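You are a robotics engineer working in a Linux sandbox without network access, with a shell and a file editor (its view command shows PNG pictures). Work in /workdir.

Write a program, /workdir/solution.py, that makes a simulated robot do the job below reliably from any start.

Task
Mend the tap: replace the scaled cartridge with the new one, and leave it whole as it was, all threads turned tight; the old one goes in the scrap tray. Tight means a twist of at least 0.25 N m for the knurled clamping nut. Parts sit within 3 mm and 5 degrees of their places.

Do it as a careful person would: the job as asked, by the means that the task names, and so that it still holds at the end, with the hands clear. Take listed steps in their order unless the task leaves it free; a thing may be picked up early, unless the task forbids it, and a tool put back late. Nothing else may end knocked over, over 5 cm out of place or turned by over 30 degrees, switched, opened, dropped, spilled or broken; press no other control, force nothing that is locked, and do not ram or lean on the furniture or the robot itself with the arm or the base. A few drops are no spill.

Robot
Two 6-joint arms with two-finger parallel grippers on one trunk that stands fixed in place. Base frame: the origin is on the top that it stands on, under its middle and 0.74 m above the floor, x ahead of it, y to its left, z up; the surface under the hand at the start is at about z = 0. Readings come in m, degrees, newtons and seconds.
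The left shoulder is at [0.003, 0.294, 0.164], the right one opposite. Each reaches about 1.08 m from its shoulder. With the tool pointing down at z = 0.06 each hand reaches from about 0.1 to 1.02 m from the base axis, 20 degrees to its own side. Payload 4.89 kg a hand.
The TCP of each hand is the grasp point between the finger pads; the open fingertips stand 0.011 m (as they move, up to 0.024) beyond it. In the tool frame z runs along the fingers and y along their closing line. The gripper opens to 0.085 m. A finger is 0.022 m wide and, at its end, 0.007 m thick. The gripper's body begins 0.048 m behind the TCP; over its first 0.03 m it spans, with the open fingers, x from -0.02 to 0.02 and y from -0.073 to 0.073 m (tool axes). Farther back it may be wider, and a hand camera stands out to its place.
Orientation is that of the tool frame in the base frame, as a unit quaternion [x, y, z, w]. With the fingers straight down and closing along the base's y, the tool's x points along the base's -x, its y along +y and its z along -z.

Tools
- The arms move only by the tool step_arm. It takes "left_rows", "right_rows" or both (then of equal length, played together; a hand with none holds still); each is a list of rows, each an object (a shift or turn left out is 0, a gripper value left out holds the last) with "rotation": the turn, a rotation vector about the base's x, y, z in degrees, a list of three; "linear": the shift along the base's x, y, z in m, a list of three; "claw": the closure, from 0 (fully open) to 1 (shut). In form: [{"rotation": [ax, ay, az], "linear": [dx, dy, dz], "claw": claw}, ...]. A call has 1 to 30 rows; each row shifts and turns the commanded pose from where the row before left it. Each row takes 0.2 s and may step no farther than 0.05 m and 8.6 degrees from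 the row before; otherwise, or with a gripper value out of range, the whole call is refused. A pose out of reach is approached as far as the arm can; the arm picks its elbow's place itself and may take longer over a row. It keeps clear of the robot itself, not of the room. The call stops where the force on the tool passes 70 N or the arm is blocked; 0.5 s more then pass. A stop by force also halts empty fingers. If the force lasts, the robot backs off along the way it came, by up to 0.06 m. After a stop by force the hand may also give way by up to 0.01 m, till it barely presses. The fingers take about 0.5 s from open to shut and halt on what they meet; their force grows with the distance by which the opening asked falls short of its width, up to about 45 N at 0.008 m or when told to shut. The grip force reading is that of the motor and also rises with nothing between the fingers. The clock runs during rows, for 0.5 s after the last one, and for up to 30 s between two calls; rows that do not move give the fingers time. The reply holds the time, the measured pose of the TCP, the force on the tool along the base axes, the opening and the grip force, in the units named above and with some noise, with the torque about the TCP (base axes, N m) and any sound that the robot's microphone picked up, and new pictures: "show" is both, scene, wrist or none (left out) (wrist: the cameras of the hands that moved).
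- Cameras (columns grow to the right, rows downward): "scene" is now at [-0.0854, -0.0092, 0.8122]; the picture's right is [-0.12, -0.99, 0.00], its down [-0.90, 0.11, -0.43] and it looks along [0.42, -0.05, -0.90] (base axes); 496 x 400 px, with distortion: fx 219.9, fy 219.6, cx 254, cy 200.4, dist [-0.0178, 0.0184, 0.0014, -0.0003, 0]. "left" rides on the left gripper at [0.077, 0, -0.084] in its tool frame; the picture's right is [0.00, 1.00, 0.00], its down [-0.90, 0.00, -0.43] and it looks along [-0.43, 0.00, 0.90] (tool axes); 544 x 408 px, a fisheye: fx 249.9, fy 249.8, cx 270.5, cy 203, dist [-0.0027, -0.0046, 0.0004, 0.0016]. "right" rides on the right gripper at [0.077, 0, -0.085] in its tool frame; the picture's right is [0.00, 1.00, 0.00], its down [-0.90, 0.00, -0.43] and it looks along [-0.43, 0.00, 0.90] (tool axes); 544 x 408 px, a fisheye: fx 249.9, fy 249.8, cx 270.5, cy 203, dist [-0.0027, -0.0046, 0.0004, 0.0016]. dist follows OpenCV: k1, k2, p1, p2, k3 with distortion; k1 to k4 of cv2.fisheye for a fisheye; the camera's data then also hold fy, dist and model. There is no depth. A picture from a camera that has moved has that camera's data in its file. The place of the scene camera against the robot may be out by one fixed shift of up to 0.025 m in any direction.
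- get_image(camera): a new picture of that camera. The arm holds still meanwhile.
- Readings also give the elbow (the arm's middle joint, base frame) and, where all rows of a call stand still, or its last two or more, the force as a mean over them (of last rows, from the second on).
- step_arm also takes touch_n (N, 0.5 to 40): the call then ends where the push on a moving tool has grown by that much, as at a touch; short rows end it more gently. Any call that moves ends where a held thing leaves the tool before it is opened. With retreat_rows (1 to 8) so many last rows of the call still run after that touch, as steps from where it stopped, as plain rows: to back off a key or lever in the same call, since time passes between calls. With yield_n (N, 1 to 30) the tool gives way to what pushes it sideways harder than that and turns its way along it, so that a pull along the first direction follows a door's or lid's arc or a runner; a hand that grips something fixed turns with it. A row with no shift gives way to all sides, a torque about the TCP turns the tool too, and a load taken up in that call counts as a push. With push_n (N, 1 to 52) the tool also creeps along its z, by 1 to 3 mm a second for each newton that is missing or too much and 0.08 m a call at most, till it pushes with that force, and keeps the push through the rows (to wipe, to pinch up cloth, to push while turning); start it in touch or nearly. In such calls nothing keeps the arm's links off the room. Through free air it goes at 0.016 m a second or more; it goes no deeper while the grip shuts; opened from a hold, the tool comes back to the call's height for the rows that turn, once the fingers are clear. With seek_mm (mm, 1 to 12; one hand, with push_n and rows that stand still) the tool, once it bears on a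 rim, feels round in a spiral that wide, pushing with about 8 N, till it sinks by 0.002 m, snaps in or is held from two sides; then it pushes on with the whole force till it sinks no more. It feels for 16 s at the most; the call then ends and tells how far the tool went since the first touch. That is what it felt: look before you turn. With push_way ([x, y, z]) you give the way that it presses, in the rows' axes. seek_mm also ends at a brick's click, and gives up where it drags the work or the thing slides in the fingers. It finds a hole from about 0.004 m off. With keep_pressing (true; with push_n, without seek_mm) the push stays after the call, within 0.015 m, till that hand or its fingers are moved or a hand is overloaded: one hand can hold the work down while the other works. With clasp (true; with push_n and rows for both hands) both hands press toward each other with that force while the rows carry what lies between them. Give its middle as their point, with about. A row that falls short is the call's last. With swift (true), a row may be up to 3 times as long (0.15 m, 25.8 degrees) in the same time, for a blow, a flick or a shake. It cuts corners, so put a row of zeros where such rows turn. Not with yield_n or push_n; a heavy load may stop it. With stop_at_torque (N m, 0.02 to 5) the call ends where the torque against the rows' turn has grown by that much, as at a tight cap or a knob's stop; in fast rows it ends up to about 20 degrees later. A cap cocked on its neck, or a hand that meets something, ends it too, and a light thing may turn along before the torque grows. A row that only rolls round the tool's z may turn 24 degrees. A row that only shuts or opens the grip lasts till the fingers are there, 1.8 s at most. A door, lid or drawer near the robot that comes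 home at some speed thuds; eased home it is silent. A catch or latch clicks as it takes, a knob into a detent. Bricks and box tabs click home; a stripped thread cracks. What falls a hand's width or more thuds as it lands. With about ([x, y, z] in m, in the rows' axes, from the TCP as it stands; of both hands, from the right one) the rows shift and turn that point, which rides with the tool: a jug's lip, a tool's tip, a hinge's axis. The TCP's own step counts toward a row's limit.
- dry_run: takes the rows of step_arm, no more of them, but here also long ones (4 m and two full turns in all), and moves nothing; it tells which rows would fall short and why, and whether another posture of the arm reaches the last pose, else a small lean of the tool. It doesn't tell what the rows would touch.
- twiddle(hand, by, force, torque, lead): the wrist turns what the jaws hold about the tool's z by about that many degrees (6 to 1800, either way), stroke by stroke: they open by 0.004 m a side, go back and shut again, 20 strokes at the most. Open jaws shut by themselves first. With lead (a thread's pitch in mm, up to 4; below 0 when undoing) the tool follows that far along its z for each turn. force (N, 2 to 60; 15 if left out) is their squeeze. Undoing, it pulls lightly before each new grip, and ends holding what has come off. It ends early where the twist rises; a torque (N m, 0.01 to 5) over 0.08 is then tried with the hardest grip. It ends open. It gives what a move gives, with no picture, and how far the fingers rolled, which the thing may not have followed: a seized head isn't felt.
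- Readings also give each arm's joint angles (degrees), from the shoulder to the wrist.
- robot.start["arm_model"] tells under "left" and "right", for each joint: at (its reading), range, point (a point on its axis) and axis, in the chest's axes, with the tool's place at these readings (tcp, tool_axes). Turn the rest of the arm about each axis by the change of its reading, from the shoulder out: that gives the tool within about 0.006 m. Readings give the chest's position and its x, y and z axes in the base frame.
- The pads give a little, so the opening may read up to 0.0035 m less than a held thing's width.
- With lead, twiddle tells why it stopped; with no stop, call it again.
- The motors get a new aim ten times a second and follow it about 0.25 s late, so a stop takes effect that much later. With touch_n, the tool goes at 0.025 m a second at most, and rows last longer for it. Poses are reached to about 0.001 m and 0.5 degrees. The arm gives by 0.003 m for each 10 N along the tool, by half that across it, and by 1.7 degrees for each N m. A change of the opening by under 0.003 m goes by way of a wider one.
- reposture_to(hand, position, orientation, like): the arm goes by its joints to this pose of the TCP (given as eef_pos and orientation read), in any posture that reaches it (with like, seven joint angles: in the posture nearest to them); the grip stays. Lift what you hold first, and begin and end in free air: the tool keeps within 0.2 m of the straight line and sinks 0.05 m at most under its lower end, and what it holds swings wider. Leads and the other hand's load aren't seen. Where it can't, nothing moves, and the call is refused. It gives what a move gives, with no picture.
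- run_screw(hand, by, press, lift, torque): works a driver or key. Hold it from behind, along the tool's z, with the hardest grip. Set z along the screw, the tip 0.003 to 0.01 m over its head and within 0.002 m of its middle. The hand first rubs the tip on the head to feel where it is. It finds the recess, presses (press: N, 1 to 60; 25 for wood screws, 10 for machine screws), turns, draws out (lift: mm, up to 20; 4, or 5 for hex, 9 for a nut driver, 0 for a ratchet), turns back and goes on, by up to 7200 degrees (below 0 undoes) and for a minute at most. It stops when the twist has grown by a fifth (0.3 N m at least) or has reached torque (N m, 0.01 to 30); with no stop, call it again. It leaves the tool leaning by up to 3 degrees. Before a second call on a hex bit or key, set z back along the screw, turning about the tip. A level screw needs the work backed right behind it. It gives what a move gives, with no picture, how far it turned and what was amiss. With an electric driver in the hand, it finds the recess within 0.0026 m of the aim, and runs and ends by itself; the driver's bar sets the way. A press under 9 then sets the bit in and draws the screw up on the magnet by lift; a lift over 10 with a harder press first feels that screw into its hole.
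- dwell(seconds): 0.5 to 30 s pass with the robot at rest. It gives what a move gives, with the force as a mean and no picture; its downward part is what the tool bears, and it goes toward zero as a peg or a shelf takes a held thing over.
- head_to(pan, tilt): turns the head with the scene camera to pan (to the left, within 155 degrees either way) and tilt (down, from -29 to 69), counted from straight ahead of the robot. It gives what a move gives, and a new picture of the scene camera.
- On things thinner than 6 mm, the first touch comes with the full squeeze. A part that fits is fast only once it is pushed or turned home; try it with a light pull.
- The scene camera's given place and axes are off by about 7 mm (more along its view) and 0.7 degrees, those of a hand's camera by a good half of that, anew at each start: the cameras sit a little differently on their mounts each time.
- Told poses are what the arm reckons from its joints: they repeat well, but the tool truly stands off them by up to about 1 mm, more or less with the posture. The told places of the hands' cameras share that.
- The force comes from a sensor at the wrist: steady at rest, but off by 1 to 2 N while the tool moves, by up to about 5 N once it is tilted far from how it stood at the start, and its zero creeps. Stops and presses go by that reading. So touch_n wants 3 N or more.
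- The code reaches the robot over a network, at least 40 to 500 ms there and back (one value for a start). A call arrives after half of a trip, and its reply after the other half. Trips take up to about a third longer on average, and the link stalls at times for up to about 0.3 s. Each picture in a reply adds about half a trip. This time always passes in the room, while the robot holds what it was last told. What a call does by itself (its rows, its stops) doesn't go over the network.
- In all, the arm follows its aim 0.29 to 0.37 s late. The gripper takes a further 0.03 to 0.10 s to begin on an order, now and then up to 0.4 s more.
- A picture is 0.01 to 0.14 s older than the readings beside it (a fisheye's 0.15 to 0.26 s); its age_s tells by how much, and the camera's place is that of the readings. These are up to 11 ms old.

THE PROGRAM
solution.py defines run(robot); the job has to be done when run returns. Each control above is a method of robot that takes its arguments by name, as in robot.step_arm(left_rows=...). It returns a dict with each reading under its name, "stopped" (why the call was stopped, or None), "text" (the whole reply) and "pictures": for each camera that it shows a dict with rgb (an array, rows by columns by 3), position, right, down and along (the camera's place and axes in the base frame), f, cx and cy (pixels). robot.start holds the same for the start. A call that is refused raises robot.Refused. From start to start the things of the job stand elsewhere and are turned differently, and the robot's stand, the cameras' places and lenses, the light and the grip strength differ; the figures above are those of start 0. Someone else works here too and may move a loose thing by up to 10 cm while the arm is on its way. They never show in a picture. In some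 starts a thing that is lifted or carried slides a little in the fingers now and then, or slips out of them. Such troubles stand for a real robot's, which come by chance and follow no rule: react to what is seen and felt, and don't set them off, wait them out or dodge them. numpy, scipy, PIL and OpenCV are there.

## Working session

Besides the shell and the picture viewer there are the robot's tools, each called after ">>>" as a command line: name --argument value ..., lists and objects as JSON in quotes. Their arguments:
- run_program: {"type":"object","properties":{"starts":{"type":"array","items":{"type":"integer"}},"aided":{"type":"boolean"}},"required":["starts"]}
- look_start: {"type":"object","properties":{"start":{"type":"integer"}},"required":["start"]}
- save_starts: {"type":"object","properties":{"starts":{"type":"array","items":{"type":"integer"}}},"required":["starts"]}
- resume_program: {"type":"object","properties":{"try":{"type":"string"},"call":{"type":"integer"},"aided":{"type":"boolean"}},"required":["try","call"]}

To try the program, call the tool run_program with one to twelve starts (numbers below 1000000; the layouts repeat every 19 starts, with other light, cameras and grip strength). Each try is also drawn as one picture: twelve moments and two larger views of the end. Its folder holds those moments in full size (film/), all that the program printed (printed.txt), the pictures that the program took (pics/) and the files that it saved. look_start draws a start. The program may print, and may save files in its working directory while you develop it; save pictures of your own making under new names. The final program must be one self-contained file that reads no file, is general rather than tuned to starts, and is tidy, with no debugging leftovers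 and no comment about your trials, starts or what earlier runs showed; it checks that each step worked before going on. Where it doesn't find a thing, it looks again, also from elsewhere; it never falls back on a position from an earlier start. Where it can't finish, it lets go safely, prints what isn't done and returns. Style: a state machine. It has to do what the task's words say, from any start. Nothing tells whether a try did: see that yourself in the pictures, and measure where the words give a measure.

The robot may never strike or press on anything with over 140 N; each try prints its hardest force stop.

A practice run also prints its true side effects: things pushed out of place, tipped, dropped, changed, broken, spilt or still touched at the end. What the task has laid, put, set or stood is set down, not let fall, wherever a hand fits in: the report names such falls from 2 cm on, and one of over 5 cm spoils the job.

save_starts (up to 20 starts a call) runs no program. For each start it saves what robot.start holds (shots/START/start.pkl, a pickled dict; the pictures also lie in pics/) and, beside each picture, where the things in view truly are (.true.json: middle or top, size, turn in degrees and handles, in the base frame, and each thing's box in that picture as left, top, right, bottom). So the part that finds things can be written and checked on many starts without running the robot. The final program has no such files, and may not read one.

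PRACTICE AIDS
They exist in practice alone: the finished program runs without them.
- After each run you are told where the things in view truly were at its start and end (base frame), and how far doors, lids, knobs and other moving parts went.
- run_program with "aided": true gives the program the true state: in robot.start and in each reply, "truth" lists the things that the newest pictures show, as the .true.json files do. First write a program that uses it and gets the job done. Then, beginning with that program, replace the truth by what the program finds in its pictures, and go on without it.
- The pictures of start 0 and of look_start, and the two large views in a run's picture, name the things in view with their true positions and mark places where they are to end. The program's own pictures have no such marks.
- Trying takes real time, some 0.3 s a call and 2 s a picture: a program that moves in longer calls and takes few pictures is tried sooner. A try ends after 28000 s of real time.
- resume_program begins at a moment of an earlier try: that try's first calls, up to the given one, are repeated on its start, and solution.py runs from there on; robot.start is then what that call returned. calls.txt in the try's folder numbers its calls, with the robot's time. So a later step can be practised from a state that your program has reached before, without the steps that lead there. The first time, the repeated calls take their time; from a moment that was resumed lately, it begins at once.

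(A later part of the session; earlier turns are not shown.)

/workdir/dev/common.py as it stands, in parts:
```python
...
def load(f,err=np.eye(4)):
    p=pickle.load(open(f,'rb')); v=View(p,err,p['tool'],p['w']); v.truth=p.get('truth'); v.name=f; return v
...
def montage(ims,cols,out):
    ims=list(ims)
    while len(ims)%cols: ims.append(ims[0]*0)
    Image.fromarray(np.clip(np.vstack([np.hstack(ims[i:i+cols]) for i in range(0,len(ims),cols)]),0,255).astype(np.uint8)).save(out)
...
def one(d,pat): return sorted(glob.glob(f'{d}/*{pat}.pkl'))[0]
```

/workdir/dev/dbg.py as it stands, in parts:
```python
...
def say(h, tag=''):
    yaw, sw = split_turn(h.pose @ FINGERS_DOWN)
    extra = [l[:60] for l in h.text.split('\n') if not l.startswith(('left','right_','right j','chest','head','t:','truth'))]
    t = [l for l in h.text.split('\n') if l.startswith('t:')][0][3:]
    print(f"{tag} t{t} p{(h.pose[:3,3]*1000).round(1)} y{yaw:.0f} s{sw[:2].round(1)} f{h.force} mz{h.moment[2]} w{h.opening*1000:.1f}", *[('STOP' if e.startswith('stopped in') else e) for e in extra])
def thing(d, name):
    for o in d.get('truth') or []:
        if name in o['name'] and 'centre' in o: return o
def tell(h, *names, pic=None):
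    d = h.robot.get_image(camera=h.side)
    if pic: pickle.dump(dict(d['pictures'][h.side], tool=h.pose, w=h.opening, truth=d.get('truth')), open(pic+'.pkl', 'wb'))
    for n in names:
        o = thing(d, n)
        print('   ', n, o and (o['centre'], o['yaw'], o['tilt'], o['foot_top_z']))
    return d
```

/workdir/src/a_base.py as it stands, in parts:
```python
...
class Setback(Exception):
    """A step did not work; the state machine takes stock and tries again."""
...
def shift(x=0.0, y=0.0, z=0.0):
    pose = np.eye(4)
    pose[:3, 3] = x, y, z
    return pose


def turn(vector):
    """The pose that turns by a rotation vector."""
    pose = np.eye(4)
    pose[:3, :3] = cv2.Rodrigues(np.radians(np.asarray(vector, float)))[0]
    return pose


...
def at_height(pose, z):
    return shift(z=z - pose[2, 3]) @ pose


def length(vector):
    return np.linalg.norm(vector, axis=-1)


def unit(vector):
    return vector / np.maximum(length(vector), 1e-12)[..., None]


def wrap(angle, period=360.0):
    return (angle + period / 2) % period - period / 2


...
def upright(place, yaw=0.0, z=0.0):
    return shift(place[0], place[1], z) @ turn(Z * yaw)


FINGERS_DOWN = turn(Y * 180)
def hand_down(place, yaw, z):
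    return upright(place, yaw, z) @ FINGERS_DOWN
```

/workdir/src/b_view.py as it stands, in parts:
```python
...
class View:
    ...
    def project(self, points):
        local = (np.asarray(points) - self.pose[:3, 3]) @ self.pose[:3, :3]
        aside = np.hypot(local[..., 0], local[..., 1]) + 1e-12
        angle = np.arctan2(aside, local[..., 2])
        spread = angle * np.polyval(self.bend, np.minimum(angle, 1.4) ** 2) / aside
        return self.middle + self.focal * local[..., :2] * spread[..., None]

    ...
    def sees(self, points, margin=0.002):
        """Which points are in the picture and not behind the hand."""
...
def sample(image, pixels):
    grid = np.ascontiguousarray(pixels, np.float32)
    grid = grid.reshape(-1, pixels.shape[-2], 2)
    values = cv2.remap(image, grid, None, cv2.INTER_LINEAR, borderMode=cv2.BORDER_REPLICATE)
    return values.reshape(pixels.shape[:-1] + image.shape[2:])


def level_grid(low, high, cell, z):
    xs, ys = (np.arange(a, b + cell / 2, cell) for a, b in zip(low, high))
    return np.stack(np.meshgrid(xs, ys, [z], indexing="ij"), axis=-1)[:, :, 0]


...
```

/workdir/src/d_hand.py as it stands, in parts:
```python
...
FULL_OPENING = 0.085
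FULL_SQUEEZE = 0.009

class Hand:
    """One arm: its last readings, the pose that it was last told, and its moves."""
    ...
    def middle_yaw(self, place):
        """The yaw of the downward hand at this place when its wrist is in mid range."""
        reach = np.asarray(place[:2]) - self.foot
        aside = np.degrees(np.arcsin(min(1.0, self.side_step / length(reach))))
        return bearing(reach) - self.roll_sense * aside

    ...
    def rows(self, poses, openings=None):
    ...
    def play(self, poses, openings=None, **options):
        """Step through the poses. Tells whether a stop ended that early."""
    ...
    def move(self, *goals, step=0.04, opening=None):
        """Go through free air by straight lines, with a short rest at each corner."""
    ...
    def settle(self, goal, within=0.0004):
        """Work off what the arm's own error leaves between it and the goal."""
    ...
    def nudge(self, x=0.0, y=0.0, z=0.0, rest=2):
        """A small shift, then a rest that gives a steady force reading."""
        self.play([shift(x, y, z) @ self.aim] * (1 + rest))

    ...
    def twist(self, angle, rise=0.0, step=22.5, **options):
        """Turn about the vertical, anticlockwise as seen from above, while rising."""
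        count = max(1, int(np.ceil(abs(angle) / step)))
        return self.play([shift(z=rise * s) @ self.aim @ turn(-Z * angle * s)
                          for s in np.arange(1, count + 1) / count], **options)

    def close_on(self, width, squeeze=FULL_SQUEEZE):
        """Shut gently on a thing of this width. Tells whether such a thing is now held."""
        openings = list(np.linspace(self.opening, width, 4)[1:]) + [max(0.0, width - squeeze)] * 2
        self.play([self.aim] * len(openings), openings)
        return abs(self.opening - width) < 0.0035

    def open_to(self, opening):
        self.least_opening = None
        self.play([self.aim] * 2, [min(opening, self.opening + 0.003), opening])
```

```bash
cd /workdir && cat dev/dbg.py dev/tail.py dev/e10.py dev/common.py dev/mont.py dev/t2.py dev/t3.py
```

```text
import pickle
np.set_printoptions(suppress=True, precision=4, linewidth=200)
def say(h, tag=''):
    yaw, sw = split_turn(h.pose @ FINGERS_DOWN)
    extra = [l[:60] for l in h.text.split('\n') if not l.startswith(('left','right_','right j','chest','head','t:','truth'))]
    t = [l for l in h.text.split('\n') if l.startswith('t:')][0][3:]
    print(f"{tag} t{t} p{(h.pose[:3,3]*1000).round(1)} y{yaw:.0f} s{sw[:2].round(1)} f{h.force} mz{h.moment[2]} w{h.opening*1000:.1f}", *[('STOP' if e.startswith('stopped in') else e) for e in extra])
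def thing(d, name):
    for o in d.get('truth') or []:
        if name in o['name'] and 'centre' in o: return o
def tell(h, *names, pic=None):
    d = h.robot.get_image(camera=h.side)
    if pic: pickle.dump(dict(d['pictures'][h.side], tool=h.pose, w=h.opening, truth=d.get('truth')), open(pic+'.pkl', 'wb'))
    for n in names:
        o = thing(d, n)
        print('   ', n, o and (o['centre'], o['yaw'], o['tilt'], o['foot_top_z']))
    return d

def run(robot):
    import contextlib, traceback
    with open('log.txt','w') as f, contextlib.redirect_stdout(f):
        try: job(robot); err=''
        except Exception as e:
            traceback.print_exc(file=f); err=repr(e)
    print(''.join(open('log.txt').readlines()[-1:]) if not err else err)
WRIST_BACK=0.242
def job(robot):
    H = Hand(robot,'right'); L=Hand(robot,'left')
    n=[0]
    def pic(name):
        n[0]+=1
        return tell(H,pic=f'{n[0]:02d}_{name}')
    def where(d,name):
        o=thing(d,name); c=np.array(o['centre'][:2]); yaw=o['yaw']+90
        if name=='lever': c=c-0.037*np.array([np.cos(np.radians(yaw)),np.sin(np.radians(yaw))])
        return upright(c,yaw,o['foot_top_z'][0])
    T=np.array(thing(robot.start,'cover')['centre'][:2])
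    L.move(at_height(L.aim,0.5), hand_down([0.42,0.29],0,0.62))
    H.move(hand_down([0.28,-0.2],0,0.42)); pic('survey')
    d=robot.get_image(camera='scene'); pickle.dump(dict(d['pictures']['scene'],truth=d['truth']),open('00_scene.pkl','wb'))
    H.move(hand_down([0.28,0.05],0,0.36)); pic('survey')
    for dx,dy,yaw,z in [(0,0,0,0.27),(0,0,-90,0.18),(0,0,0,0.18),(0,0,90,0.18),(0,0,180,0.18),(0.03,0.05,150,0.26)]:
        H.move(hand_down(T+[dx,dy],yaw,z)); pic('cal')
    H.move(shift(T[0]+0.03,T[1],0.2)@turn(Y*25)@FINGERS_DOWN); pic('cal')
    G={'lever':(shift(0.037,0,0.03)@FINGERS_DOWN,0.0195,0.1105),'cover':(shift(z=0.021)@FINGERS_DOWN,0.0566,0.0802),'nut':(shift(z=0.0225)@FINGERS_DOWN,0.0488,0.082),
       'scaled':(shift(z=0.075)@FINGERS_DOWN,0.0101,0.058),'new':(shift(z=0.075)@FINGERS_DOWN,0.0101,0.058)}
    def take(name,P):
        g=P@G[name][0]
        H.move(shift(z=0.05)@g,opening=G[name][1]+0.018); H.settle(shift(z=0.05)@g); pic('pre_'+name)
        H.move(shift(z=-0.05)@H.aim,step=0.015); ok=H.close_on(G[name][1]); say(H,'grip '+name); H.least_opening=G[name][1]-0.005
    def put(name,place,z=0.):
        g=upright(place,0,z)@G[name][0]
        H.move(at_height(g,H.aim[2,3]),shift(z=0.03)@g); d=pic('carry_'+name)
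        H.feel(-Z*0.04,step=0.004); say(H,'set'); H.open_to(G[name][1]+0.02); H.move(shift(z=0.07)@H.aim,opening=0.085); pic('put_'+name)
        H.move(at_height(H.aim,0.19))
    def fetch(name,P):
        H.move(at_height(H.aim,0.19),hand_down(P[:2,3],90,0.19),opening=0.085); P=where(pic('far_'+name),name)
        H.move(hand_down(P[:2,3],90,G[name][0][2,3]+0.07)); P=where(pic('near_'+name),name)
        yaw=split_turn(P)[0]
        if name=='new': yaw=110+wrap(yaw-110,90); off=wrap(yaw-split_turn(P)[0]-45,180)+45
        elif name=='nut': yaw=170; off=180
        elif name=='cover': yaw=0; off=0
        else: off=0
        take(name,upright(P[:2,3],yaw)); pic('grip_'+name)
        g=upright(T,off,0.135 if name!='new' else 0.105)@G[name][0]
        H.move(at_height(H.aim,g[2,3]+0.02),shift(z=0.02)@g); say(H,'over')
        H.move(shift(z=0.008)@g); H.settle(shift(z=0.008)@g); pic('held_'+name); return g
    def push(name):
        H.feel(-Z*0.08,step=0.004); say(H,'on'); H.feel(-Z*0.045,step=0.002,force=6); say(H,'on')
        for k in range(3 if name in('lever','cover') else 1): H.nudge(z=-0.0018); say(H,'push')
        tell(H,name)
    for name,spot in (('lever',np.array([0.45,-0.45])),('cover',np.array([0.41,-0.35]))):
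        take(name,upright(T,0,G[name][2])); pic('grip_'+name)
        H.move(shift(z=0.15-G[name][2])@H.aim,step=0.01); say(H,'off'); put(name,spot)
    take('nut',upright(T,-100,0.082))
    for i in range(6):
        H.twist(290,0.0012+0.0008); H.nudge(z=0.002)
        if H.force[2]>-3: break
        H.nudge(z=-0.0028,rest=0); H.open_to(0.06); H.twist(-290); H.close_on(0.0488)
    say(H,f'free {i}'); H.least_opening=0.04
    H.move(at_height(H.aim,0.17),step=0.01); put('nut',np.array([0.335,-0.28]))
    take('scaled',upright(T,0,0.058)); pic('grip_scaled'); H.move(shift(z=0.06)@H.aim,step=0.01)
    H.move(hand_down(thing(robot.start,'tray')['centre'],0,0.19)); d=pic('tray')
    put('scaled',thing(d,'tray')['centre'],0.004)
    fetch('new',where(robot.start,'new')); push('new'); H.nudge(z=0.0015,rest=0); H.open_to(0.03); H.move(at_height(H.aim,0.17),opening=0.085); pic('in_new')
    fetch('nut',upright(np.array([0.335,-0.28]))); push('nut')
    for i in range(7):
        st=H.twist(-280,-0.0012,step=15,stop_at_torque=0.2)
        if i==0: H.nudge(z=0.004); say(H,'pull'); H.nudge(z=-0.002,rest=0)
        if st: break
        H.open_to(0.06); H.twist(280); H.close_on(0.0488)
    say(H,f'stop {i}')
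    for k in range(10):
        H.play([H.aim@turn(Z*1.5)]*3); say(H,' tight')
        if H.moment[2]>0.45: break
    H.open_to(0.06); H.move(at_height(H.aim,0.17),opening=0.085); pic('in_nut')
    for name,spot in (('cover',np.array([0.41,-0.35])),('lever',np.array([0.45,-0.45]))):
        fetch(name,upright(spot)); push(name)
        H.nudge(z=H.force[2]*0.0003); say(H,'ease')
        H.nudge(z=0.001); say(H,'pull')
        H.open_to(G[name][1]+0.02); H.move(at_height(H.aim,0.19),opening=0.085); pic('in_'+name)
import pickle,glob,os,time,sys
for _f in sorted(glob.glob('/workdir/src/*.py')): exec(compile(open(_f).read(),_f,'exec'))
from PIL import Image
np.set_printoptions(suppress=True, precision=3, linewidth=200)
def load(f,err=np.eye(4)):
    p=pickle.load(open(f,'rb')); v=View(p,err,p['tool'],p['w']); v.truth=p.get('truth'); v.name=f; return v
def thing(t,name):
    for o in t or []:
        if name in o['name'] and 'centre' in o: return o
def montage(ims,cols,out):
    ims=list(ims)
    while len(ims)%cols: ims.append(ims[0]*0)
    Image.fromarray(np.clip(np.vstack([np.hstack(ims[i:i+cols]) for i in range(0,len(ims),cols)]),0,255).astype(np.uint8)).save(out)
def overlay(v,shape,pose,size=130,sc=3,col=(0,255,0)):
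    c=v.project(carry_points(pose,shape.middle)); o=np.round(c-size/2)
    M=np.array([[sc,0,-o[0]*sc],[0,sc,-o[1]*sc]],float)
    im=np.clip(cv2.warpAffine(v.rgb,M,(int(size*sc),int(size*sc)),flags=cv2.INTER_CUBIC),0,255).astype(np.uint8)
    _,px,n=outline(v,shape,pose)
    for p in (px-o)*sc:
        x,y=np.round(p).astype(int)
        if 0<=x<len(im) and 0<=y<len(im): im[y:y+2,x:x+2]=col
    return im
def truepose(v,name):
    o=thing(v.truth,name); c=np.array(o['centre'][:2]); yaw=o['yaw']+90
    if name=='lever': c=c-0.037*np.array([np.cos(np.radians(yaw)),np.sin(np.radians(yaw))])
    return upright(c,yaw,o['foot_top_z'][0])
def one(d,pat): return sorted(glob.glob(f'{d}/*{pat}.pkl'))[0]
import sys,pickle,numpy as np,cv2
from PIL import Image
# usage: mont.py out cols scale [crop=x0,y0,x1,y1] [rot] files
out,cols,sc=sys.argv[1],int(sys.argv[2]),float(sys.argv[3]); a=sys.argv[4:]
crop=None;rot=False
if a[0].startswith('crop='): crop=[int(v) for v in a[0][5:].split(',')]; a=a[1:]
if a[0]=='rot': rot=True; a=a[1:]
ims=[]
for f in a:
    im=pickle.load(open(f,'rb'))['rgb'] if f.endswith('pkl') else np.array(Image.open(f).convert('RGB'))
    if crop: im=im[crop[1]:crop[3],crop[0]:crop[2]]
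    if rot: im=im[::-1,::-1]
    ims.append(cv2.resize(np.ascontiguousarray(im),None,fx=sc,fy=sc,interpolation=cv2.INTER_CUBIC if sc>1 else cv2.INTER_AREA))
while len(ims)%cols: ims.append(ims[0]*0)
Image.fromarray(np.vstack([np.hstack(ims[i:i+cols]) for i in range(0,len(ims),cols)])).save(out)
from common import *
cal={}
for d in sorted(glob.glob('/workdir/runs/014_*'))+['/workdir/runs/013_start2']:
    vs=[load(f) for f in sorted(glob.glob(d+'/*cal.pkl'))]
    c=np.array(thing(vs[0].truth,'cover')['centre'][:2])
    px=[find_dots(v,c,0.139,0.035) for v in vs]
    def res(x,focal):
        E=shift(*x[:3])@turn(x[3:6]); r=[]
        for v,p in zip(vs,px):
            v.pose=v.told@E; r.append(((v.project(x[6:12].reshape(2,3))-v.middle)*(1+x[12]*focal)+v.middle-p).ravel())
        return np.concatenate(r+[x[:3]/0.004*0.2,x[3:6]/0.4*0.2,[x[12]]])
    x0=np.r_[np.zeros(6),c-[0.007,0.006],0.139,c-[0.007,-0.006],0.139,0]
    s1=least_squares(res,x0,args=(1,),x_scale=[1e-3]*3+[0.3]*3+[1e-3]*7)
    s=least_squares(res,x0,args=(0,),x_scale=[1e-3]*3+[0.3]*3+[1e-3]*7); x=s.x
    print(d[-7:],(x[:3]*1000).round(1),x[3:6].round(2),((x[6:12].reshape(2,3)-[*c,0])*1000).round(1).ravel(),'rms',np.sqrt(np.mean(s.fun[:28]**2)).round(2),'| f',s1.x[12].round(4),np.sqrt(np.mean(s1.fun[:28]**2)).round(2),(s1.x[8]*1000).round(1))
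    cal[d]=shift(*x[:3])@turn(x[3:6])
pickle.dump(cal,open('/workdir/dev/cal.pkl','wb'))
from common import *
cal=pickle.load(open('cal.pkl','rb'))
S={'lever':LEVER_SHAPE,'cover':COVER_SHAPE,'nut':NUT_SHAPE,'new':CARTRIDGE_SHAPE}
d='/workdir/runs/014_start1'; ims=[]
for n in S:
    vs=[load(one(d,k+'_'+n),cal[d]) for k in('near','pre','grip')]
    P0=truepose(vs[0],n); P=refine(vs[:2],S[n],P0,ON_ITS_FOOT); print(n,(P[:3,3]-P0[:3,3])*1000)
    ims+=[overlay(v,S[n],P,*((130,3) if i==2 or n=='lever' else (97.5,4))) for i,v in enumerate(vs)]
montage([ims[j*3+i] for i in range(3) for j in range(4)],4,'/workdir/v1.png')
```

```bash
cd /workdir && ls runs/014_start1 && python3 dev/mont.py v1.png 3 1 runs/014_start1/01_survey.pkl runs/014_start1/02_survey.pkl runs/014_start1/03_cal.pkl runs/014_start3/01_survey.pkl runs/014_start3/02_survey.pkl runs/014_start3/*far_nut.pkl runs/014_start7/01_survey.pkl runs/014_start7/*far_cover.pkl runs/014_start7/*tray.pkl
```

```text
00_scene.pkl
01_survey.pkl
02_survey.pkl
03_cal.pkl
04_cal.pkl
05_cal.pkl
06_cal.pkl
07_cal.pkl
08_cal.pkl
09_cal.pkl
10_pre_lever.pkl
11_grip_lever.pkl
12_carry_lever.pkl
13_put_lever.pkl
14_pre_cover.pkl
15_grip_cover.pkl
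16_carry_cover.pkl
17_put_cover.pkl
18_pre_nut.pkl
19_carry_nut.pkl
20_put_nut.pkl
21_pre_scaled.pkl
22_grip_scaled.pkl
23_tray.pkl
24_carry_scaled.pkl
25_put_scaled.pkl
26_far_new.pkl
27_near_new.pkl
28_pre_new.pkl
29_grip_new.pkl
30_held_new.pkl
31_in_new.pkl
32_far_nut.pkl
33_near_nut.pkl
34_pre_nut.pkl
35_grip_nut.pkl
36_held_nut.pkl
37_in_nut.pkl
38_far_cover.pkl
39_near_cover.pkl
40_pre_cover.pkl
41_grip_cover.pkl
42_held_cover.pkl
43_in_cover.pkl
44_far_lever.pkl
45_near_lever.pkl
46_pre_lever.pkl
47_grip_lever.pkl
48_held_lever.pkl
49_in_lever.pkl
calls.txt
film
film.png
log.txt
pics
printed.txt
solution.py
```

View /workdir/v1.png

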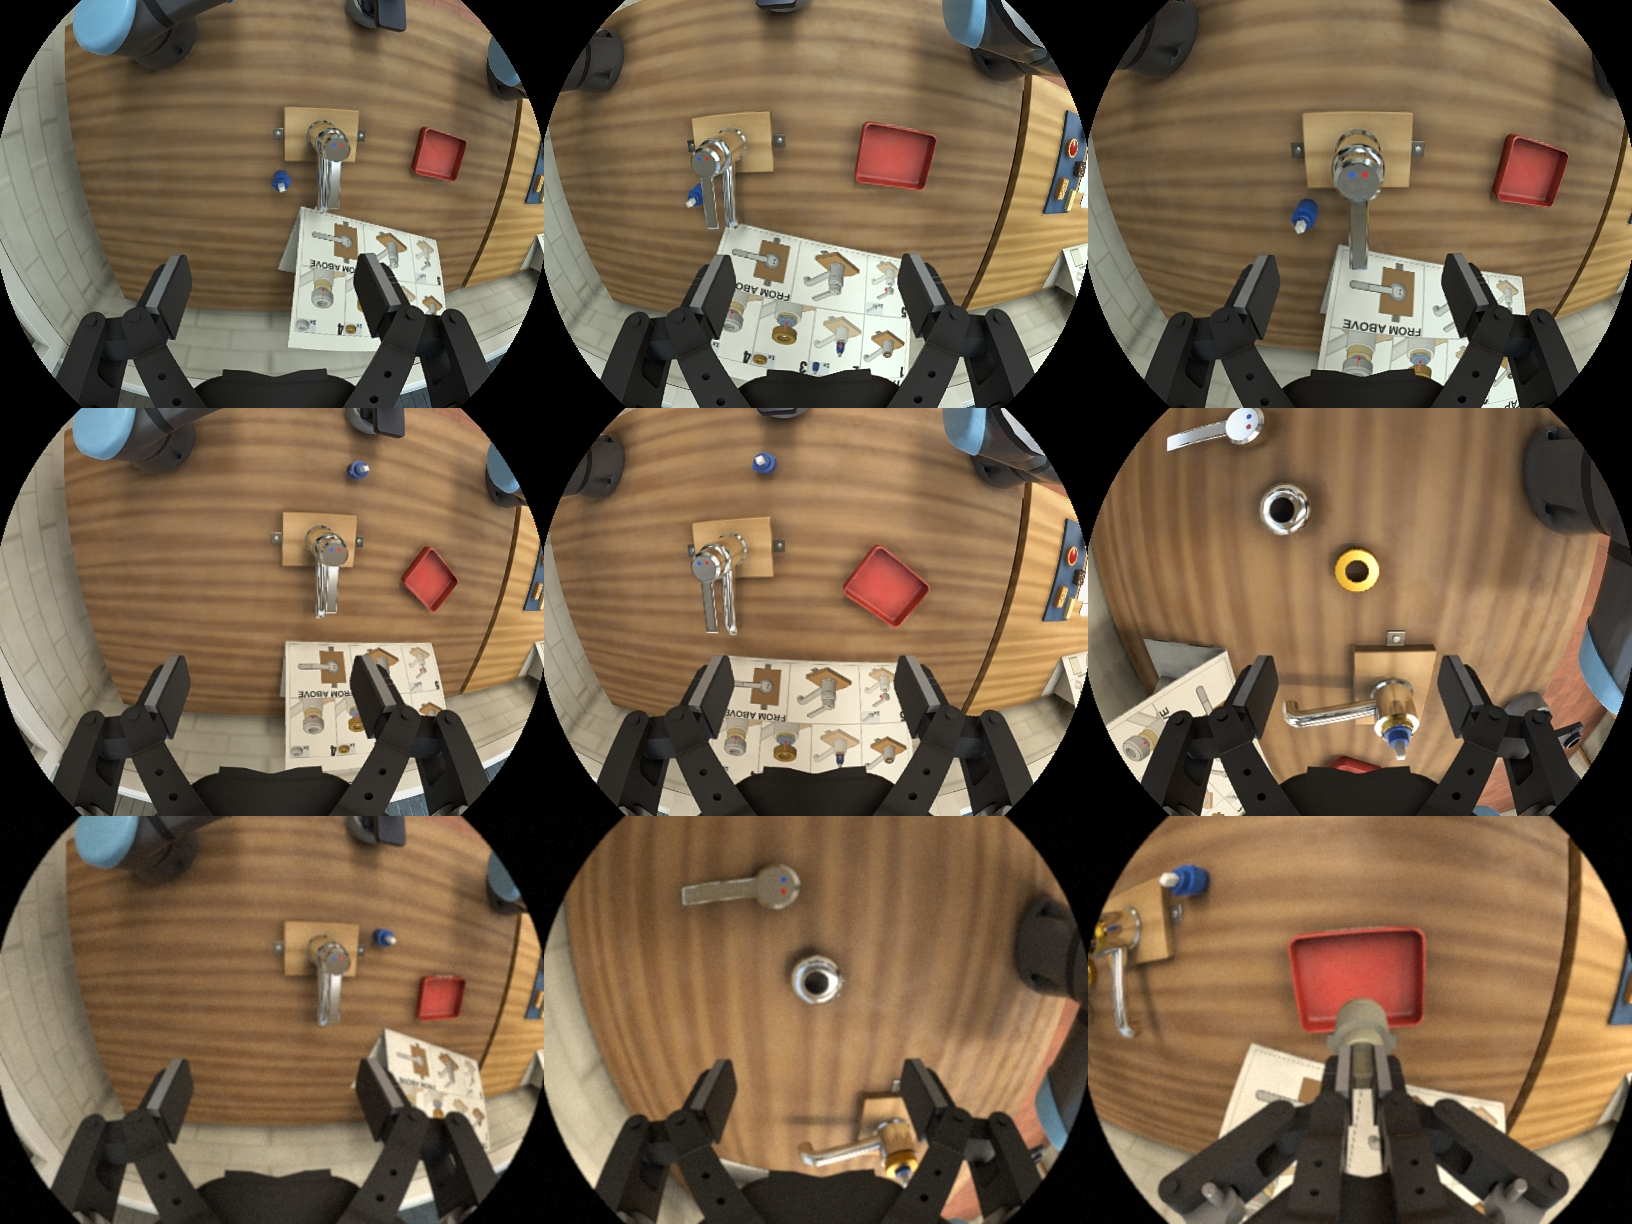

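View /workdir/start0/pics/000_scene.png

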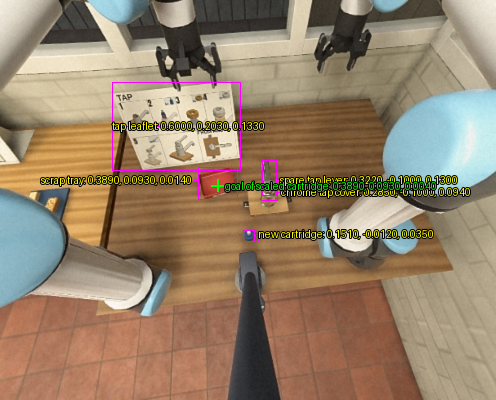

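```bash
cd /workdir && cat > dev/t4.py <<'E'
from common import *
ims=[]
def odd(v):
    t=cv2.GaussianBlur(v.tones,(0,0),1.0)
    hue=np.dstack([t[...,0]-t[...,1],t[...,1]-t[...,2],t.mean(axis=2)])
    g=level_grid((0.1,-0.45),(0.45,0.35),0.005,0).reshape(-1,3); g=g[v.sees(g)]
    s=sample(hue,v.project(g))
    m=np.median(s,axis=0); keep=s[np.all(abs(s-m)<4*np.median(abs(s-m),axis=0),axis=1)]
    C=np.cov(keep.T); print(v.name[-28:],m,np.sqrt(np.linalg.eigvalsh(C)))
    C+=np.diag([0.015,0.02,0.1])**2
    d=hue-keep.mean(axis=0)
    return np.sqrt(np.einsum('...i,ij,...j',d,np.linalg.inv(C),d))
for d,n in [('014_start1','far_nut'),('014_start3','far_nut'),('014_start7','far_nut'),('013_start2','far_nut'),('014_start4','survey'),('014_start5','survey'),('014_start12','survey'),('014_start16','survey')]:
    v=load(one('/workdir/runs/'+d,n)); o=odd(v)
    ims+=[v.rgb,cv2.applyColorMap(np.clip(o*25,0,255).astype(np.uint8),cv2.COLORMAP_JET)[...,::-1]]
montage([cv2.resize(np.float32(i),None,fx=.75,fy=.75,interpolation=cv2.INTER_AREA) for i in ims],4,'/workdir/v1.png')
E
cd dev && python3 t4.py
```

```text
ns/014_start1/32_far_nut.pkl [0.161 0.266 4.668] [0.014 0.032 0.204]
ns/014_start3/32_far_nut.pkl [0.22  0.294 4.877] [0.012 0.027 0.169]
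ns/014_start7/32_far_nut.pkl [0.246 0.325 4.829] [0.014 0.032 0.21 ]
ns/013_start2/32_far_nut.pkl [0.234 0.284 4.687] [0.014 0.026 0.17 ]
uns/014_start4/01_survey.pkl [0.209 0.315 4.777] [0.011 0.024 0.128]
uns/014_start5/01_survey.pkl [0.19  0.303 4.999] [0.01  0.025 0.109]
ns/014_start12/01_survey.pkl [0.26  0.35  4.674] [0.011 0.028 0.139]
ns/014_start16/01_survey.pkl [0.304 0.349 4.861] [0.01  0.026 0.131]
```

View /workdir/v1.png

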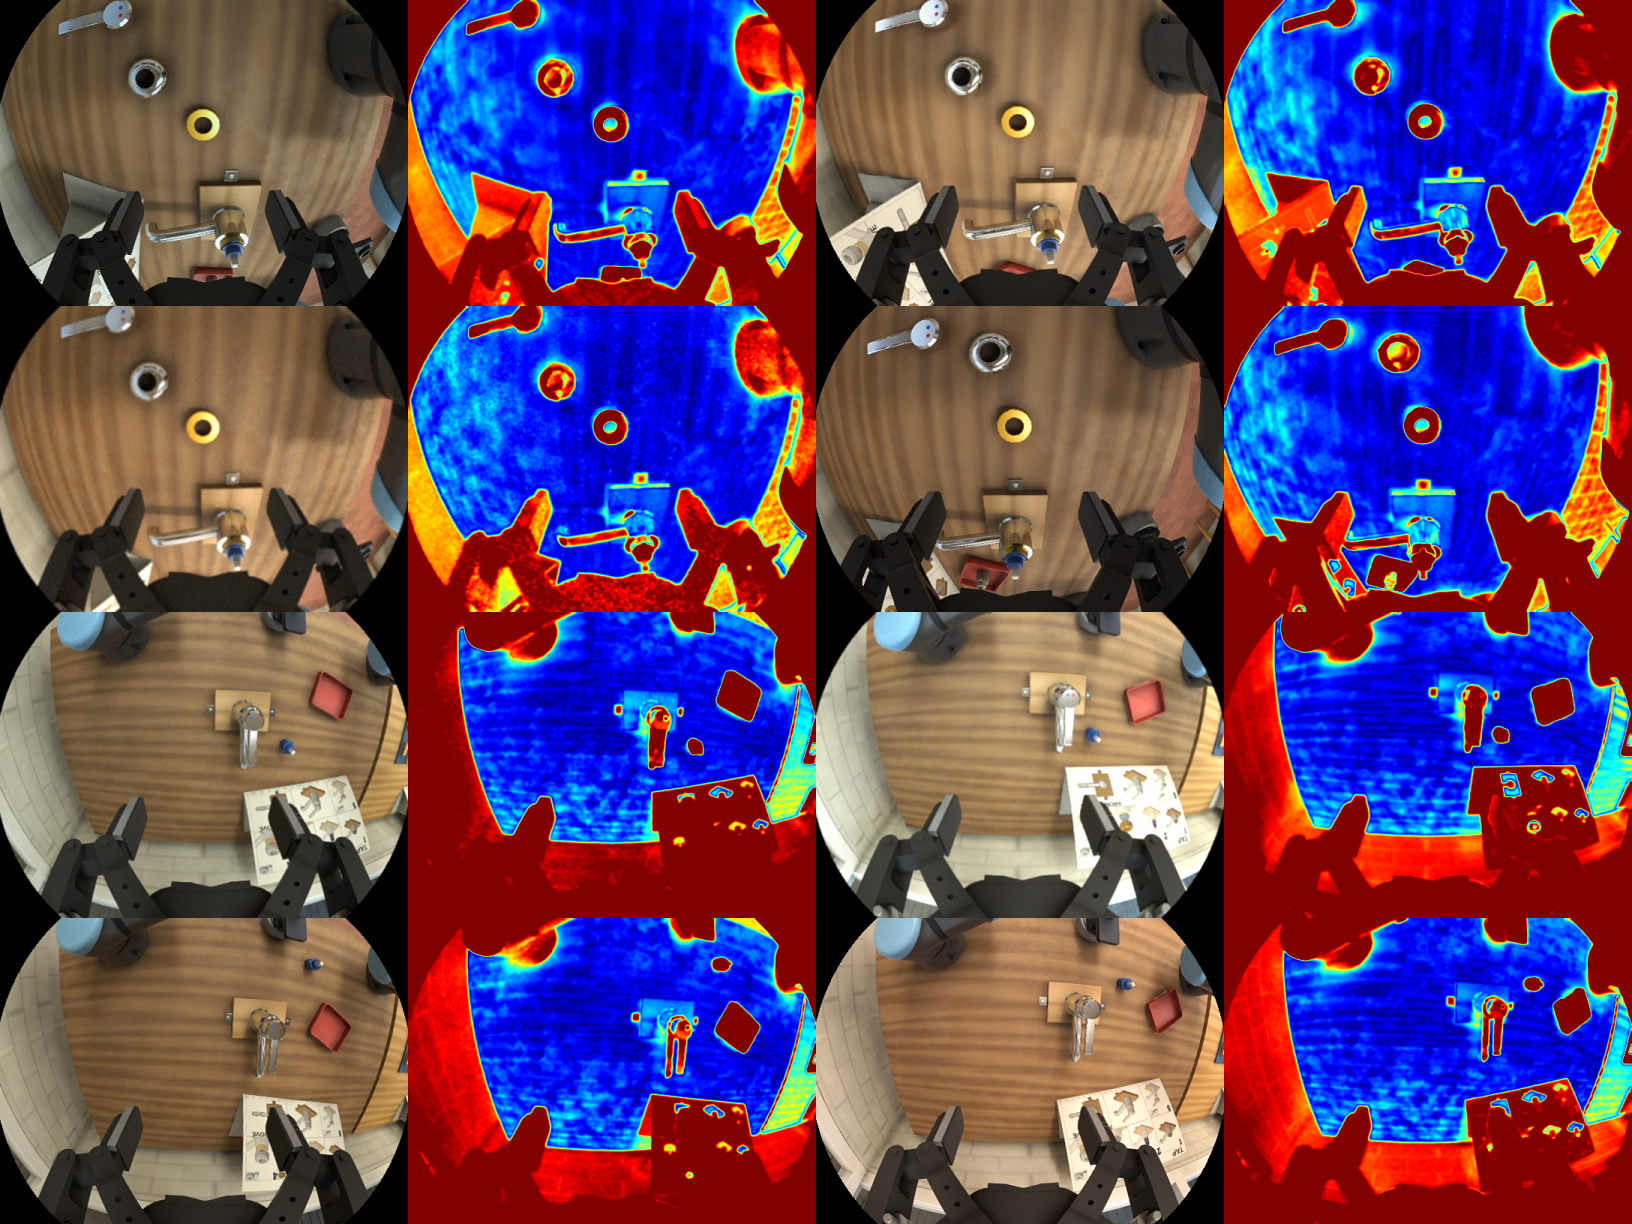

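```bash
cd /workdir
sed -i 's/^FULL_SQUEEZE = 0.009/FULL_SQUEEZE = 0.009\nWRIST_BACK = 0.242/' src/d_hand.py
cat > dev/e11.py <<'E'
def job(robot):
    H = Hand(robot,'right'); L=Hand(robot,'left')
    n=[0]
    def pic(name):
        n[0]+=1
        return tell(H,pic=f'{n[0]:02d}_{name}')
    T=np.array(thing(robot.start,'cover')['centre'][:2])
    rng=np.random.default_rng(int(abs(H.pose[0,3])*1e4))
    L.move(at_height(L.aim,0.5), hand_down([0.45,0.5],0,0.58))
    r=robot.dry_run(**H.rows([hand_down([0.4,-0.3],0,0.1)])); print({k:v for k,v in r.items()})
    r=robot.dry_run(**H.rows([hand_down([0.2,-0.3],0,0.2),hand_down([0.2,-0.3],0,0.02)])); print(r)
    def survey(name):
        for p,yaw,z in (([0.33,-0.38],0,0.36),([0.28,-0.15],0,0.33),([0.28,0.1],0,0.33),([0.26,-0.02],150,0.34),([0.3,-0.25],150,0.34)):
            H.move(hand_down(p,yaw,z),opening=0.085); d=pic(name); seen.update({k:thing(d,k) for k in ('lever','cover','nut','scaled','new') if thing(d,k)})
    seen={}
    survey('survey')
    for dx,dy,yaw,z in [(0,0,0,0.27),(0,0,-90,0.18),(0,0,0,0.18),(0,0,90,0.18),(0,0,180,0.18),(0.03,0.05,150,0.26)]:
        H.move(hand_down(T+[dx,dy],yaw,z)); pic('cal')
    H.move(shift(T[0]+0.03,T[1],0.2)@turn(Y*25)@FINGERS_DOWN); pic('cal')
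    G={'lever':(shift(0.037,0,0.03)@FINGERS_DOWN,0.0195,0.1105),'cover':(shift(z=0.021)@FINGERS_DOWN,0.0566,0.0802),'nut':(shift(z=0.0225)@FINGERS_DOWN,0.0488,0.082),
       'scaled':(shift(z=0.075)@FINGERS_DOWN,0.0101,0.058),'new':(shift(z=0.075)@FINGERS_DOWN,0.0101,0.058)}
    def take(name,P):
        g=P@G[name][0]
        H.move(at_height(g,0.2),shift(z=0.05)@g,opening=G[name][1]+0.018); H.settle(shift(z=0.05)@g)
        H.move(shift(z=-0.05)@H.aim,step=0.015); ok=H.close_on(G[name][1]); say(H,'grip '+name)
    def views(c,name):
        c=np.array(c[:2]); c=H.foot+unit(c-H.foot)*max(0.31,length(c-H.foot)); z=0.19
        if c[0]>0.35 and c[1]>-0.35: z=0.31
        if length(c)<0.19: c=unit(c)*0.19
        H.move(at_height(H.aim,max(z,H.aim[2,3])))
        H.move(hand_down(c,H.middle_yaw(c)-120,H.aim[2,3]),opening=0.085)
        for a in (-120,0,120):
            H.move(hand_down(c,H.middle_yaw(c)+a,z),opening=0.085); pic(name)
        H.move(hand_down(T,0,z))
    def drop(name,spot):
        mode=rng.integers(4)
        if mode==0: p=T+rng.normal(0,0.012,2); z=0.135
        elif mode==1: p=T+[rng.uniform(-0.02,0.08),-rng.uniform(0.06,0.12)]; z=0.13
        else: p=np.array(spot); z=0.1
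        g=upright(p,rng.uniform(-40,120),z)@G[name][0]
        H.move(at_height(H.aim,0.14+G[name][0][2,3]),step=0.01)
        if mode==3: g=shift(z=0.05)@g@turn(X*65)
        H.move(at_height(g,max(g[2,3],H.aim[2,3])),g,step=0.03)
        H.play([H.aim]*6,[0.085]*6)
        H.move(at_height(H.aim,0.3),hand_down(p,60,0.33)); o=thing(pic('after_'+name),name)
        print(name,mode,o)
        if o and o['centre'][2]>-0.01: views(o['centre'],'fell_'+name)
        if o and length(o['centre'][:2]-T)<0.06 and o['centre'][2]>0.06: raise Setback('on tap '+name)
    try:
        take('lever',upright(T,0,0.1105)); drop('lever',[0.45,-0.45]); views(T,'tap_cover')
        take('cover',upright(T,0,0.0802)); drop('cover',[0.4,-0.36]); views(T,'tap_nut')
        take('nut',upright(T,-100,0.082))
        for i in range(6):
            H.twist(290,0.002); H.nudge(z=0.004)
            say(H,'try')
            if H.force[2]>-5: break
            H.nudge(z=-0.0048,rest=0); H.open_to(0.06); H.twist(-290); H.close_on(0.0488)
        drop('nut',[0.33,-0.27]); views(T,'tap_scaled')
        take('scaled',upright(T,0,0.058)); drop('scaled',[0.42,-0.52]); views(T,'tap_none')
        o=seen['new']; take('new',upright(o['centre'],110+wrap(o['yaw']-110,90))); drop('new',[0.25,0.08])
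    finally:
        H.move(at_height(H.aim,0.33)); survey('end')
E
cat src/a_base.py src/d_hand.py dev/dbg.py dev/e11.py dev/tail.py > solution.py
```

```text
(no output)
```

>>> run_program --starts '[1,2,3,5,7,8,9,10,12,13,16,17]' --aided true

```text
start 1: the program ran to its end; ended at 285 s after 189 calls; force stops 0; side effects: sr cartridge old was dropped, not set down; picture: runs/015_start1/film.png
truly, at the start (base frame, m): new cartridge middle [0.38, -0.181, 0.035], turned -72.0 degrees; chrome tap cover middle [0.285, -0.1, 0.094], turned -90.0 degrees; spare tap lever middle [0.322, -0.1, 0.13], turned -90.0 degrees; scrap tray top [0.31, 0.197, 0.004], turned -97.0 degrees; tap leaflet middle [0.597, 0.043, 0.133], turned -106.0 degrees; scrap tray middle [0.31, 0.197, 0.014], turned -97.0 degrees
truly, at the end (base frame, m): new cartridge middle [0.25, 0.078, 0.035], turned 169.0 degrees; knurled clamping nut middle [0.313, -0.239, 0.009], turned -161.0 degrees; chrome tap cover middle [0.434, -0.276, 0.014], turned 67.0 degrees; spare tap lever middle [0.509, -0.416, 0.02], turned -51.0 degrees; scaled cartridge middle [0.315, -0.223, 0.035], turned 170.0 degrees; scrap tray top [0.31, 0.197, 0.004], turned -97.0 degrees
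new 2 {'name': 'new cartridge', 'centre': [0.25, 0.078, 0.035], 'size': [0.041, 0.035, 0.07], 'yaw': 169.0, 'tilt': 0, 'foot_top_z': [0.0, 0.07]}

start 2: the program ran to its end; ended at 284 s after 193 calls; force stops 0; side effects: sr cartridge old was dropped, not set down; picture: runs/015_start2/film.png
truly, at the start (base frame, m): new cartridge middle [0.228, 0.158, 0.035], turned 179.0 degrees; chrome tap cover middle [0.285, -0.05, 0.094], turned -90.0 degrees; spare tap lever middle [0.322, -0.05, 0.13], turned -90.0 degrees; scrap tray top [0.375, 0.155, 0.004], turned -111.0 degrees; tap leaflet middle [0.588, 0.197, 0.133], turned -87.0 degrees; scrap tray middle [0.375, 0.155, 0.014], turned -111.0 degrees
truly, at the end (base frame, m): new cartridge middle [0.22, -0.177, 0.018], turned -154.0 degrees; knurled clamping nut middle [0.332, -0.213, 0.009], turned -140.0 degrees; chrome tap cover middle [0.411, -0.385, 0.014], turned -68.0 degrees; spare tap lever middle [0.543, -0.518, 0.014], turned 48.0 degrees; scaled cartridge middle [0.298, -0.187, 0.018], turned 157.0 degrees; scrap tray top [0.375, 0.155, 0.004], turned -111.0 degrees
new 0 {'name': 'new cartridge', 'centre': [0.22, -0.177, 0.018], 'size': [0.041, 0.035, 0.07], 'yaw': -154.0, 'tilt': 90, 'foot_top_z': [-0.009, 0.045]}

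start 3: the program ran to its end; ended at 285 s after 193 calls; force stops 0; side effects: none; picture: runs/015_start3/film.png
truly, at the start (base frame, m): new cartridge middle [0.137, -0.031, 0.035], turned 113.0 degrees; chrome tap cover middle [0.285, -0.1, 0.094], turned -90.0 degrees; spare tap lever middle [0.322, -0.1, 0.13], turned -90.0 degrees; scrap tray top [0.36, 0.187, 0.004], turned -124.0 degrees; tap leaflet middle [0.634, 0.043, 0.133], turned -93.0 degrees; scrap tray middle [0.36, 0.187, 0.014], turned -124.0 degrees
truly, at the end (base frame, m): new cartridge middle [0.251, 0.079, 0.035], turned 28.0 degrees; knurled clamping nut middle [0.337, -0.28, 0.009], turned -163.0 degrees; chrome tap cover middle [0.414, -0.37, 0.014], turned -38.0 degrees; spare tap lever middle [0.404, -0.207, 0.014], turned -49.0 degrees; scaled cartridge middle [0.422, -0.52, 0.035], turned -113.0 degrees; scrap tray top [0.36, 0.187, 0.004], turned -124.0 degrees
new 2 {'name': 'new cartridge', 'centre': [0.251, 0.079, 0.035], 'size': [0.041, 0.035, 0.07], 'yaw': 28.0, 'tilt': 0, 'foot_top_z': [0.0, 0.07]}

start 5: the program ran to its end; ended at 253 s after 172 calls; force stops 0; side effects: sr cartridge old was dropped, not set down; picture: runs/015_start5/film.png
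truly, at the start (base frame, m): new cartridge middle [0.343, 0.006, 0.035], turned -42.0 degrees; chrome tap cover middle [0.235, -0.1, 0.094], turned -90.0 degrees; spare tap lever middle [0.272, -0.1, 0.13], turned -90.0 degrees; scrap tray top [0.226, 0.182, 0.004], turned -66.0 degrees; tap leaflet middle [0.548, 0.152, 0.133], turned -89.0 degrees
truly, at the end (base frame, m): new cartridge middle [0.262, 0.071, 0.035], turned -127.0 degrees; knurled clamping nut middle [0.332, -0.271, 0.009], turned 137.0 degrees; chrome tap cover middle [0.401, -0.362, 0.014], turned -38.0 degrees; spare tap lever middle [0.347, -0.203, 0.02], turned -103.0 degrees; scaled cartridge middle [0.421, -0.543, 0.035], turned -91.0 degrees; scrap tray top [0.226, 0.182, 0.004], turned -66.0 degrees; scrap tray middle [0.226, 0.182, 0.014], turned -66.0 degrees; tap leaflet middle [0.548, 0.152, 0.133], turned -89.0 degrees
Setback('a pose was out of reach')

start 7: the program ran to its end; ended at 229 s after 159 calls; force stops 0; side effects: none; picture: runs/015_start7/film.png
truly, at the start (base frame, m): new cartridge middle [0.25, 0.028, 0.035], turned 131.0 degrees; chrome tap cover middle [0.285, -0.1, 0.094], turned -90.0 degrees; spare tap lever middle [0.322, -0.1, 0.13], turned -90.0 degrees; scrap tray top [0.381, 0.222, 0.004], turned -86.0 degrees; tap leaflet middle [0.626, 0.247, 0.133], turned -108.0 degrees; scrap tray middle [0.381, 0.222, 0.014], turned -86.0 degrees
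truly, at the end (base frame, m): new cartridge middle [0.25, 0.028, 0.035], turned 131.0 degrees; knurled clamping nut middle [0.135, -0.05, 0.009], turned -120.0 degrees; chrome tap cover middle [0.436, -0.197, 0.014], turned -174.0 degrees; spare tap lever middle [0.461, -0.368, 0.02], turned 0.0 degrees; scaled cartridge middle [0.296, -0.103, 0.127], turned -104.0 degrees; scrap tray top [0.381, 0.222, 0.004], turned -86.0 degrees
Setback('on tap scaled')

start 8: the program ran to its end; ended at 276 s after 188 calls; force stops 0; side effects: none; picture: runs/015_start8/film.png
truly, at the start (base frame, m): new cartridge middle [0.172, -0.057, 0.035], turned -116.0 degrees; chrome tap cover middle [0.285, -0.1, 0.094], turned -90.0 degrees; spare tap lever middle [0.322, -0.1, 0.13], turned -90.0 degrees; scrap tray top [0.233, 0.115, 0.004], turned -27.0 degrees; tap leaflet middle [0.591, 0.166, 0.133], turned -83.0 degrees
truly, at the end (base frame, m): new cartridge middle [0.252, 0.081, 0.039], turned 81.0 degrees; knurled clamping nut middle [0.286, -0.193, 0.019], turned -107.0 degrees; chrome tap cover middle [0.346, -0.181, 0.046], turned -107.0 degrees; spare tap lever middle [0.34, -0.171, 0.02], turned -10.0 degrees; scaled cartridge middle [0.421, -0.519, 0.035], turned 22.0 degrees; scrap tray top [0.233, 0.115, 0.004], turned -27.0 degrees
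new 2 {'name': 'new cartridge', 'centre': [0.252, 0.081, 0.039], 'size': [0.041, 0.035, 0.07], 'yaw': 81.0, 'tilt': 0, 'foot_top_z': [0.004, 0.074]}

start 9: the program ran to its end; ended at 106 s after 72 calls; force stops 0; side effects: none; picture: runs/015_start9/film.png
truly, at the start (base frame, m): new cartridge middle [0.209, 0.061, 0.035], turned 177.0 degrees; chrome tap cover middle [0.285, -0.1, 0.094], turned -90.0 degrees; spare tap lever middle [0.322, -0.1, 0.13], turned -90.0 degrees; scrap tray top [0.369, 0.223, 0.004], turned -96.0 degrees; tap leaflet middle [0.591, 0.129, 0.133], turned -90.0 degrees; scrap tray middle [0.369, 0.223, 0.014], turned -96.0 degrees
truly, at the end (base frame, m): new cartridge middle [0.209, 0.061, 0.035], turned 177.0 degrees; knurled clamping nut middle [0.285, -0.1, 0.09], turned -90.0 degrees; chrome tap cover middle [0.553, -0.212, 0.014], turned -130.0 degrees; spare tap lever middle [0.442, -0.128, 0.02], turned -90.0 degrees; scaled cartridge middle [0.285, -0.1, 0.093], turned -90.0 degrees; scrap tray top [0.369, 0.223, 0.004], turned -96.0 degrees
Setback('a pose was out of reach')

start 10: the program ran to its end; ended at 276 s after 190 calls; force stops 0; side effects: sr cartridge old was dropped, not set down; picture: runs/015_start10/film.png
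truly, at the start (base frame, m): new cartridge middle [0.398, 0.037, 0.035], turned -80.0 degrees; chrome tap cover middle [0.285, -0.1, 0.094], turned -90.0 degrees; spare tap lever middle [0.322, -0.1, 0.13], turned -90.0 degrees; scrap tray top [0.304, 0.174, 0.004], turned -80.0 degrees; tap leaflet middle [0.644, 0.09, 0.133], turned -100.0 degrees; scrap tray middle [0.304, 0.174, 0.014], turned -80.0 degrees
truly, at the end (base frame, m): new cartridge middle [0.25, 0.061, 0.035], turned 164.0 degrees; knurled clamping nut middle [0.336, -0.337, 0.009], turned 180.0 degrees; chrome tap cover middle [0.327, -0.232, 0.014], turned 126.0 degrees; spare tap lever middle [0.443, -0.281, 0.02], turned -69.0 degrees; scaled cartridge middle [0.427, -0.538, 0.035], turned -70.0 degrees; scrap tray top [0.304, 0.174, 0.004], turned -80.0 degrees
new 3 {'name': 'new cartridge', 'centre': [0.25, 0.061, 0.035], 'size': [0.041, 0.035, 0.07], 'yaw': 164.0, 'tilt': 0, 'foot_top_z': [0.0, 0.07]}

start 12: the program ran to its end; ended at 207 s after 150 calls; force stops 0; side effects: sr cartridge old was dropped, not set down; picture: runs/015_start12/film.png
truly, at the start (base frame, m): new cartridge middle [0.11, 0.095, 0.035], turned 78.0 degrees; chrome tap cover middle [0.285, -0.05, 0.094], turned -90.0 degrees; spare tap lever middle [0.322, -0.05, 0.13], turned -90.0 degrees; scrap tray top [0.289, 0.192, 0.004], turned -116.0 degrees; tap leaflet middle [0.654, 0.12, 0.133], turned -99.0 degrees
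truly, at the end (base frame, m): new cartridge middle [0.11, 0.095, 0.035], turned 78.0 degrees; knurled clamping nut middle [0.352, -0.154, 0.009], turned -171.0 degrees; chrome tap cover middle [0.404, -0.139, 0.014], turned -59.0 degrees; spare tap lever middle [0.439, -0.381, 0.02], turned -41.0 degrees; scaled cartridge middle [0.259, -0.443, 0.018], turned -101.0 degrees; scrap tray top [0.289, 0.192, 0.004], turned -116.0 degrees
Setback('a pose was out of reach')

start 13: the program ran to its end; ended at 99 s after 84 calls; force stops 0; side effects: none; picture: runs/015_start13/film.png
truly, at the start (base frame, m): new cartridge middle [0.381, 0.078, 0.035], turned 141.0 degrees; chrome tap cover middle [0.285, -0.1, 0.094], turned -90.0 degrees; spare tap lever middle [0.322, -0.1, 0.13], turned -90.0 degrees; scrap tray top [0.185, 0.088, 0.004], turned -116.0 degrees; tap leaflet middle [0.658, 0.017, 0.133], turned -86.0 degrees
truly, at the end (base frame, m): new cartridge middle [0.381, 0.078, 0.035], turned 141.0 degrees; knurled clamping nut middle [0.285, -0.1, 0.09], turned -90.0 degrees; chrome tap cover middle [0.271, -0.1, 0.11], turned -23.0 degrees; spare tap lever middle [0.362, -0.277, 0.02], turned -97.0 degrees; scaled cartridge middle [0.285, -0.1, 0.093], turned -90.0 degrees; scrap tray top [0.185, 0.088, 0.004], turned -116.0 degrees
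Setback('on tap cover')

start 16: the program ran to its end; ended at 282 s after 193 calls; force stops 0; side effects: sr tap lever is still touched; sr cartridge old was dropped, not set down; picture: runs/015_start16/film.png
truly, at the start (base frame, m): new cartridge middle [0.161, 0.095, 0.035], turned 140.0 degrees; chrome tap cover middle [0.235, -0.05, 0.094], turned -90.0 degrees; spare tap lever middle [0.272, -0.05, 0.13], turned -90.0 degrees; scrap tray top [0.214, 0.278, 0.004], turned -55.0 degrees; tap leaflet middle [0.603, 0.153, 0.133], turned -79.0 degrees; scrap tray middle [0.214, 0.278, 0.014], turned -55.0 degrees
truly, at the end (base frame, m): new cartridge middle [0.155, 0.13, 0.035], turned 94.0 degrees; knurled clamping nut middle [0.33, -0.271, 0.009], turned -112.0 degrees; chrome tap cover middle [0.233, -0.116, 0.032], turned 10.0 degrees; spare tap lever middle [0.066, 0.034, 0.018], turned 157.0 degrees; scaled cartridge middle [0.465, -0.575, 0.021], turned -50.0 degrees; scrap tray top [0.214, 0.278, 0.004], turned -55.0 degrees
new 2 {'name': 'new cartridge', 'centre': [0.155, 0.13, 0.035], 'size': [0.041, 0.035, 0.07], 'yaw': 94.0, 'tilt': 0, 'foot_top_z': [0.0, 0.07]}

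start 17: the program ran to its end; ended at 198 s after 136 calls; force stops 0; side effects: none; picture: runs/015_start17/film.png
truly, at the start (base frame, m): new cartridge middle [0.104, 0.088, 0.035], turned -52.0 degrees; chrome tap cover middle [0.235, 0.0, 0.094], turned -90.0 degrees; spare tap lever middle [0.272, 0.0, 0.13], turned -90.0 degrees; scrap tray top [0.264, 0.318, 0.004], turned -95.0 degrees; tap leaflet middle [0.534, 0.135, 0.133], turned -79.0 degrees
truly, at the end (base frame, m): new cartridge middle [0.104, 0.088, 0.035], turned -52.0 degrees; knurled clamping nut middle [0.233, -0.002, 0.101], turned -142.0 degrees; chrome tap cover middle [0.252, -0.17, 0.014], turned -20.0 degrees; spare tap lever middle [0.271, 0.162, 0.014], turned -175.0 degrees; scaled cartridge middle [0.235, 0.0, 0.093], turned -91.0 degrees; scrap tray top [0.264, 0.318, 0.004], turned -95.0 degrees
Setback('on tap nut')
```

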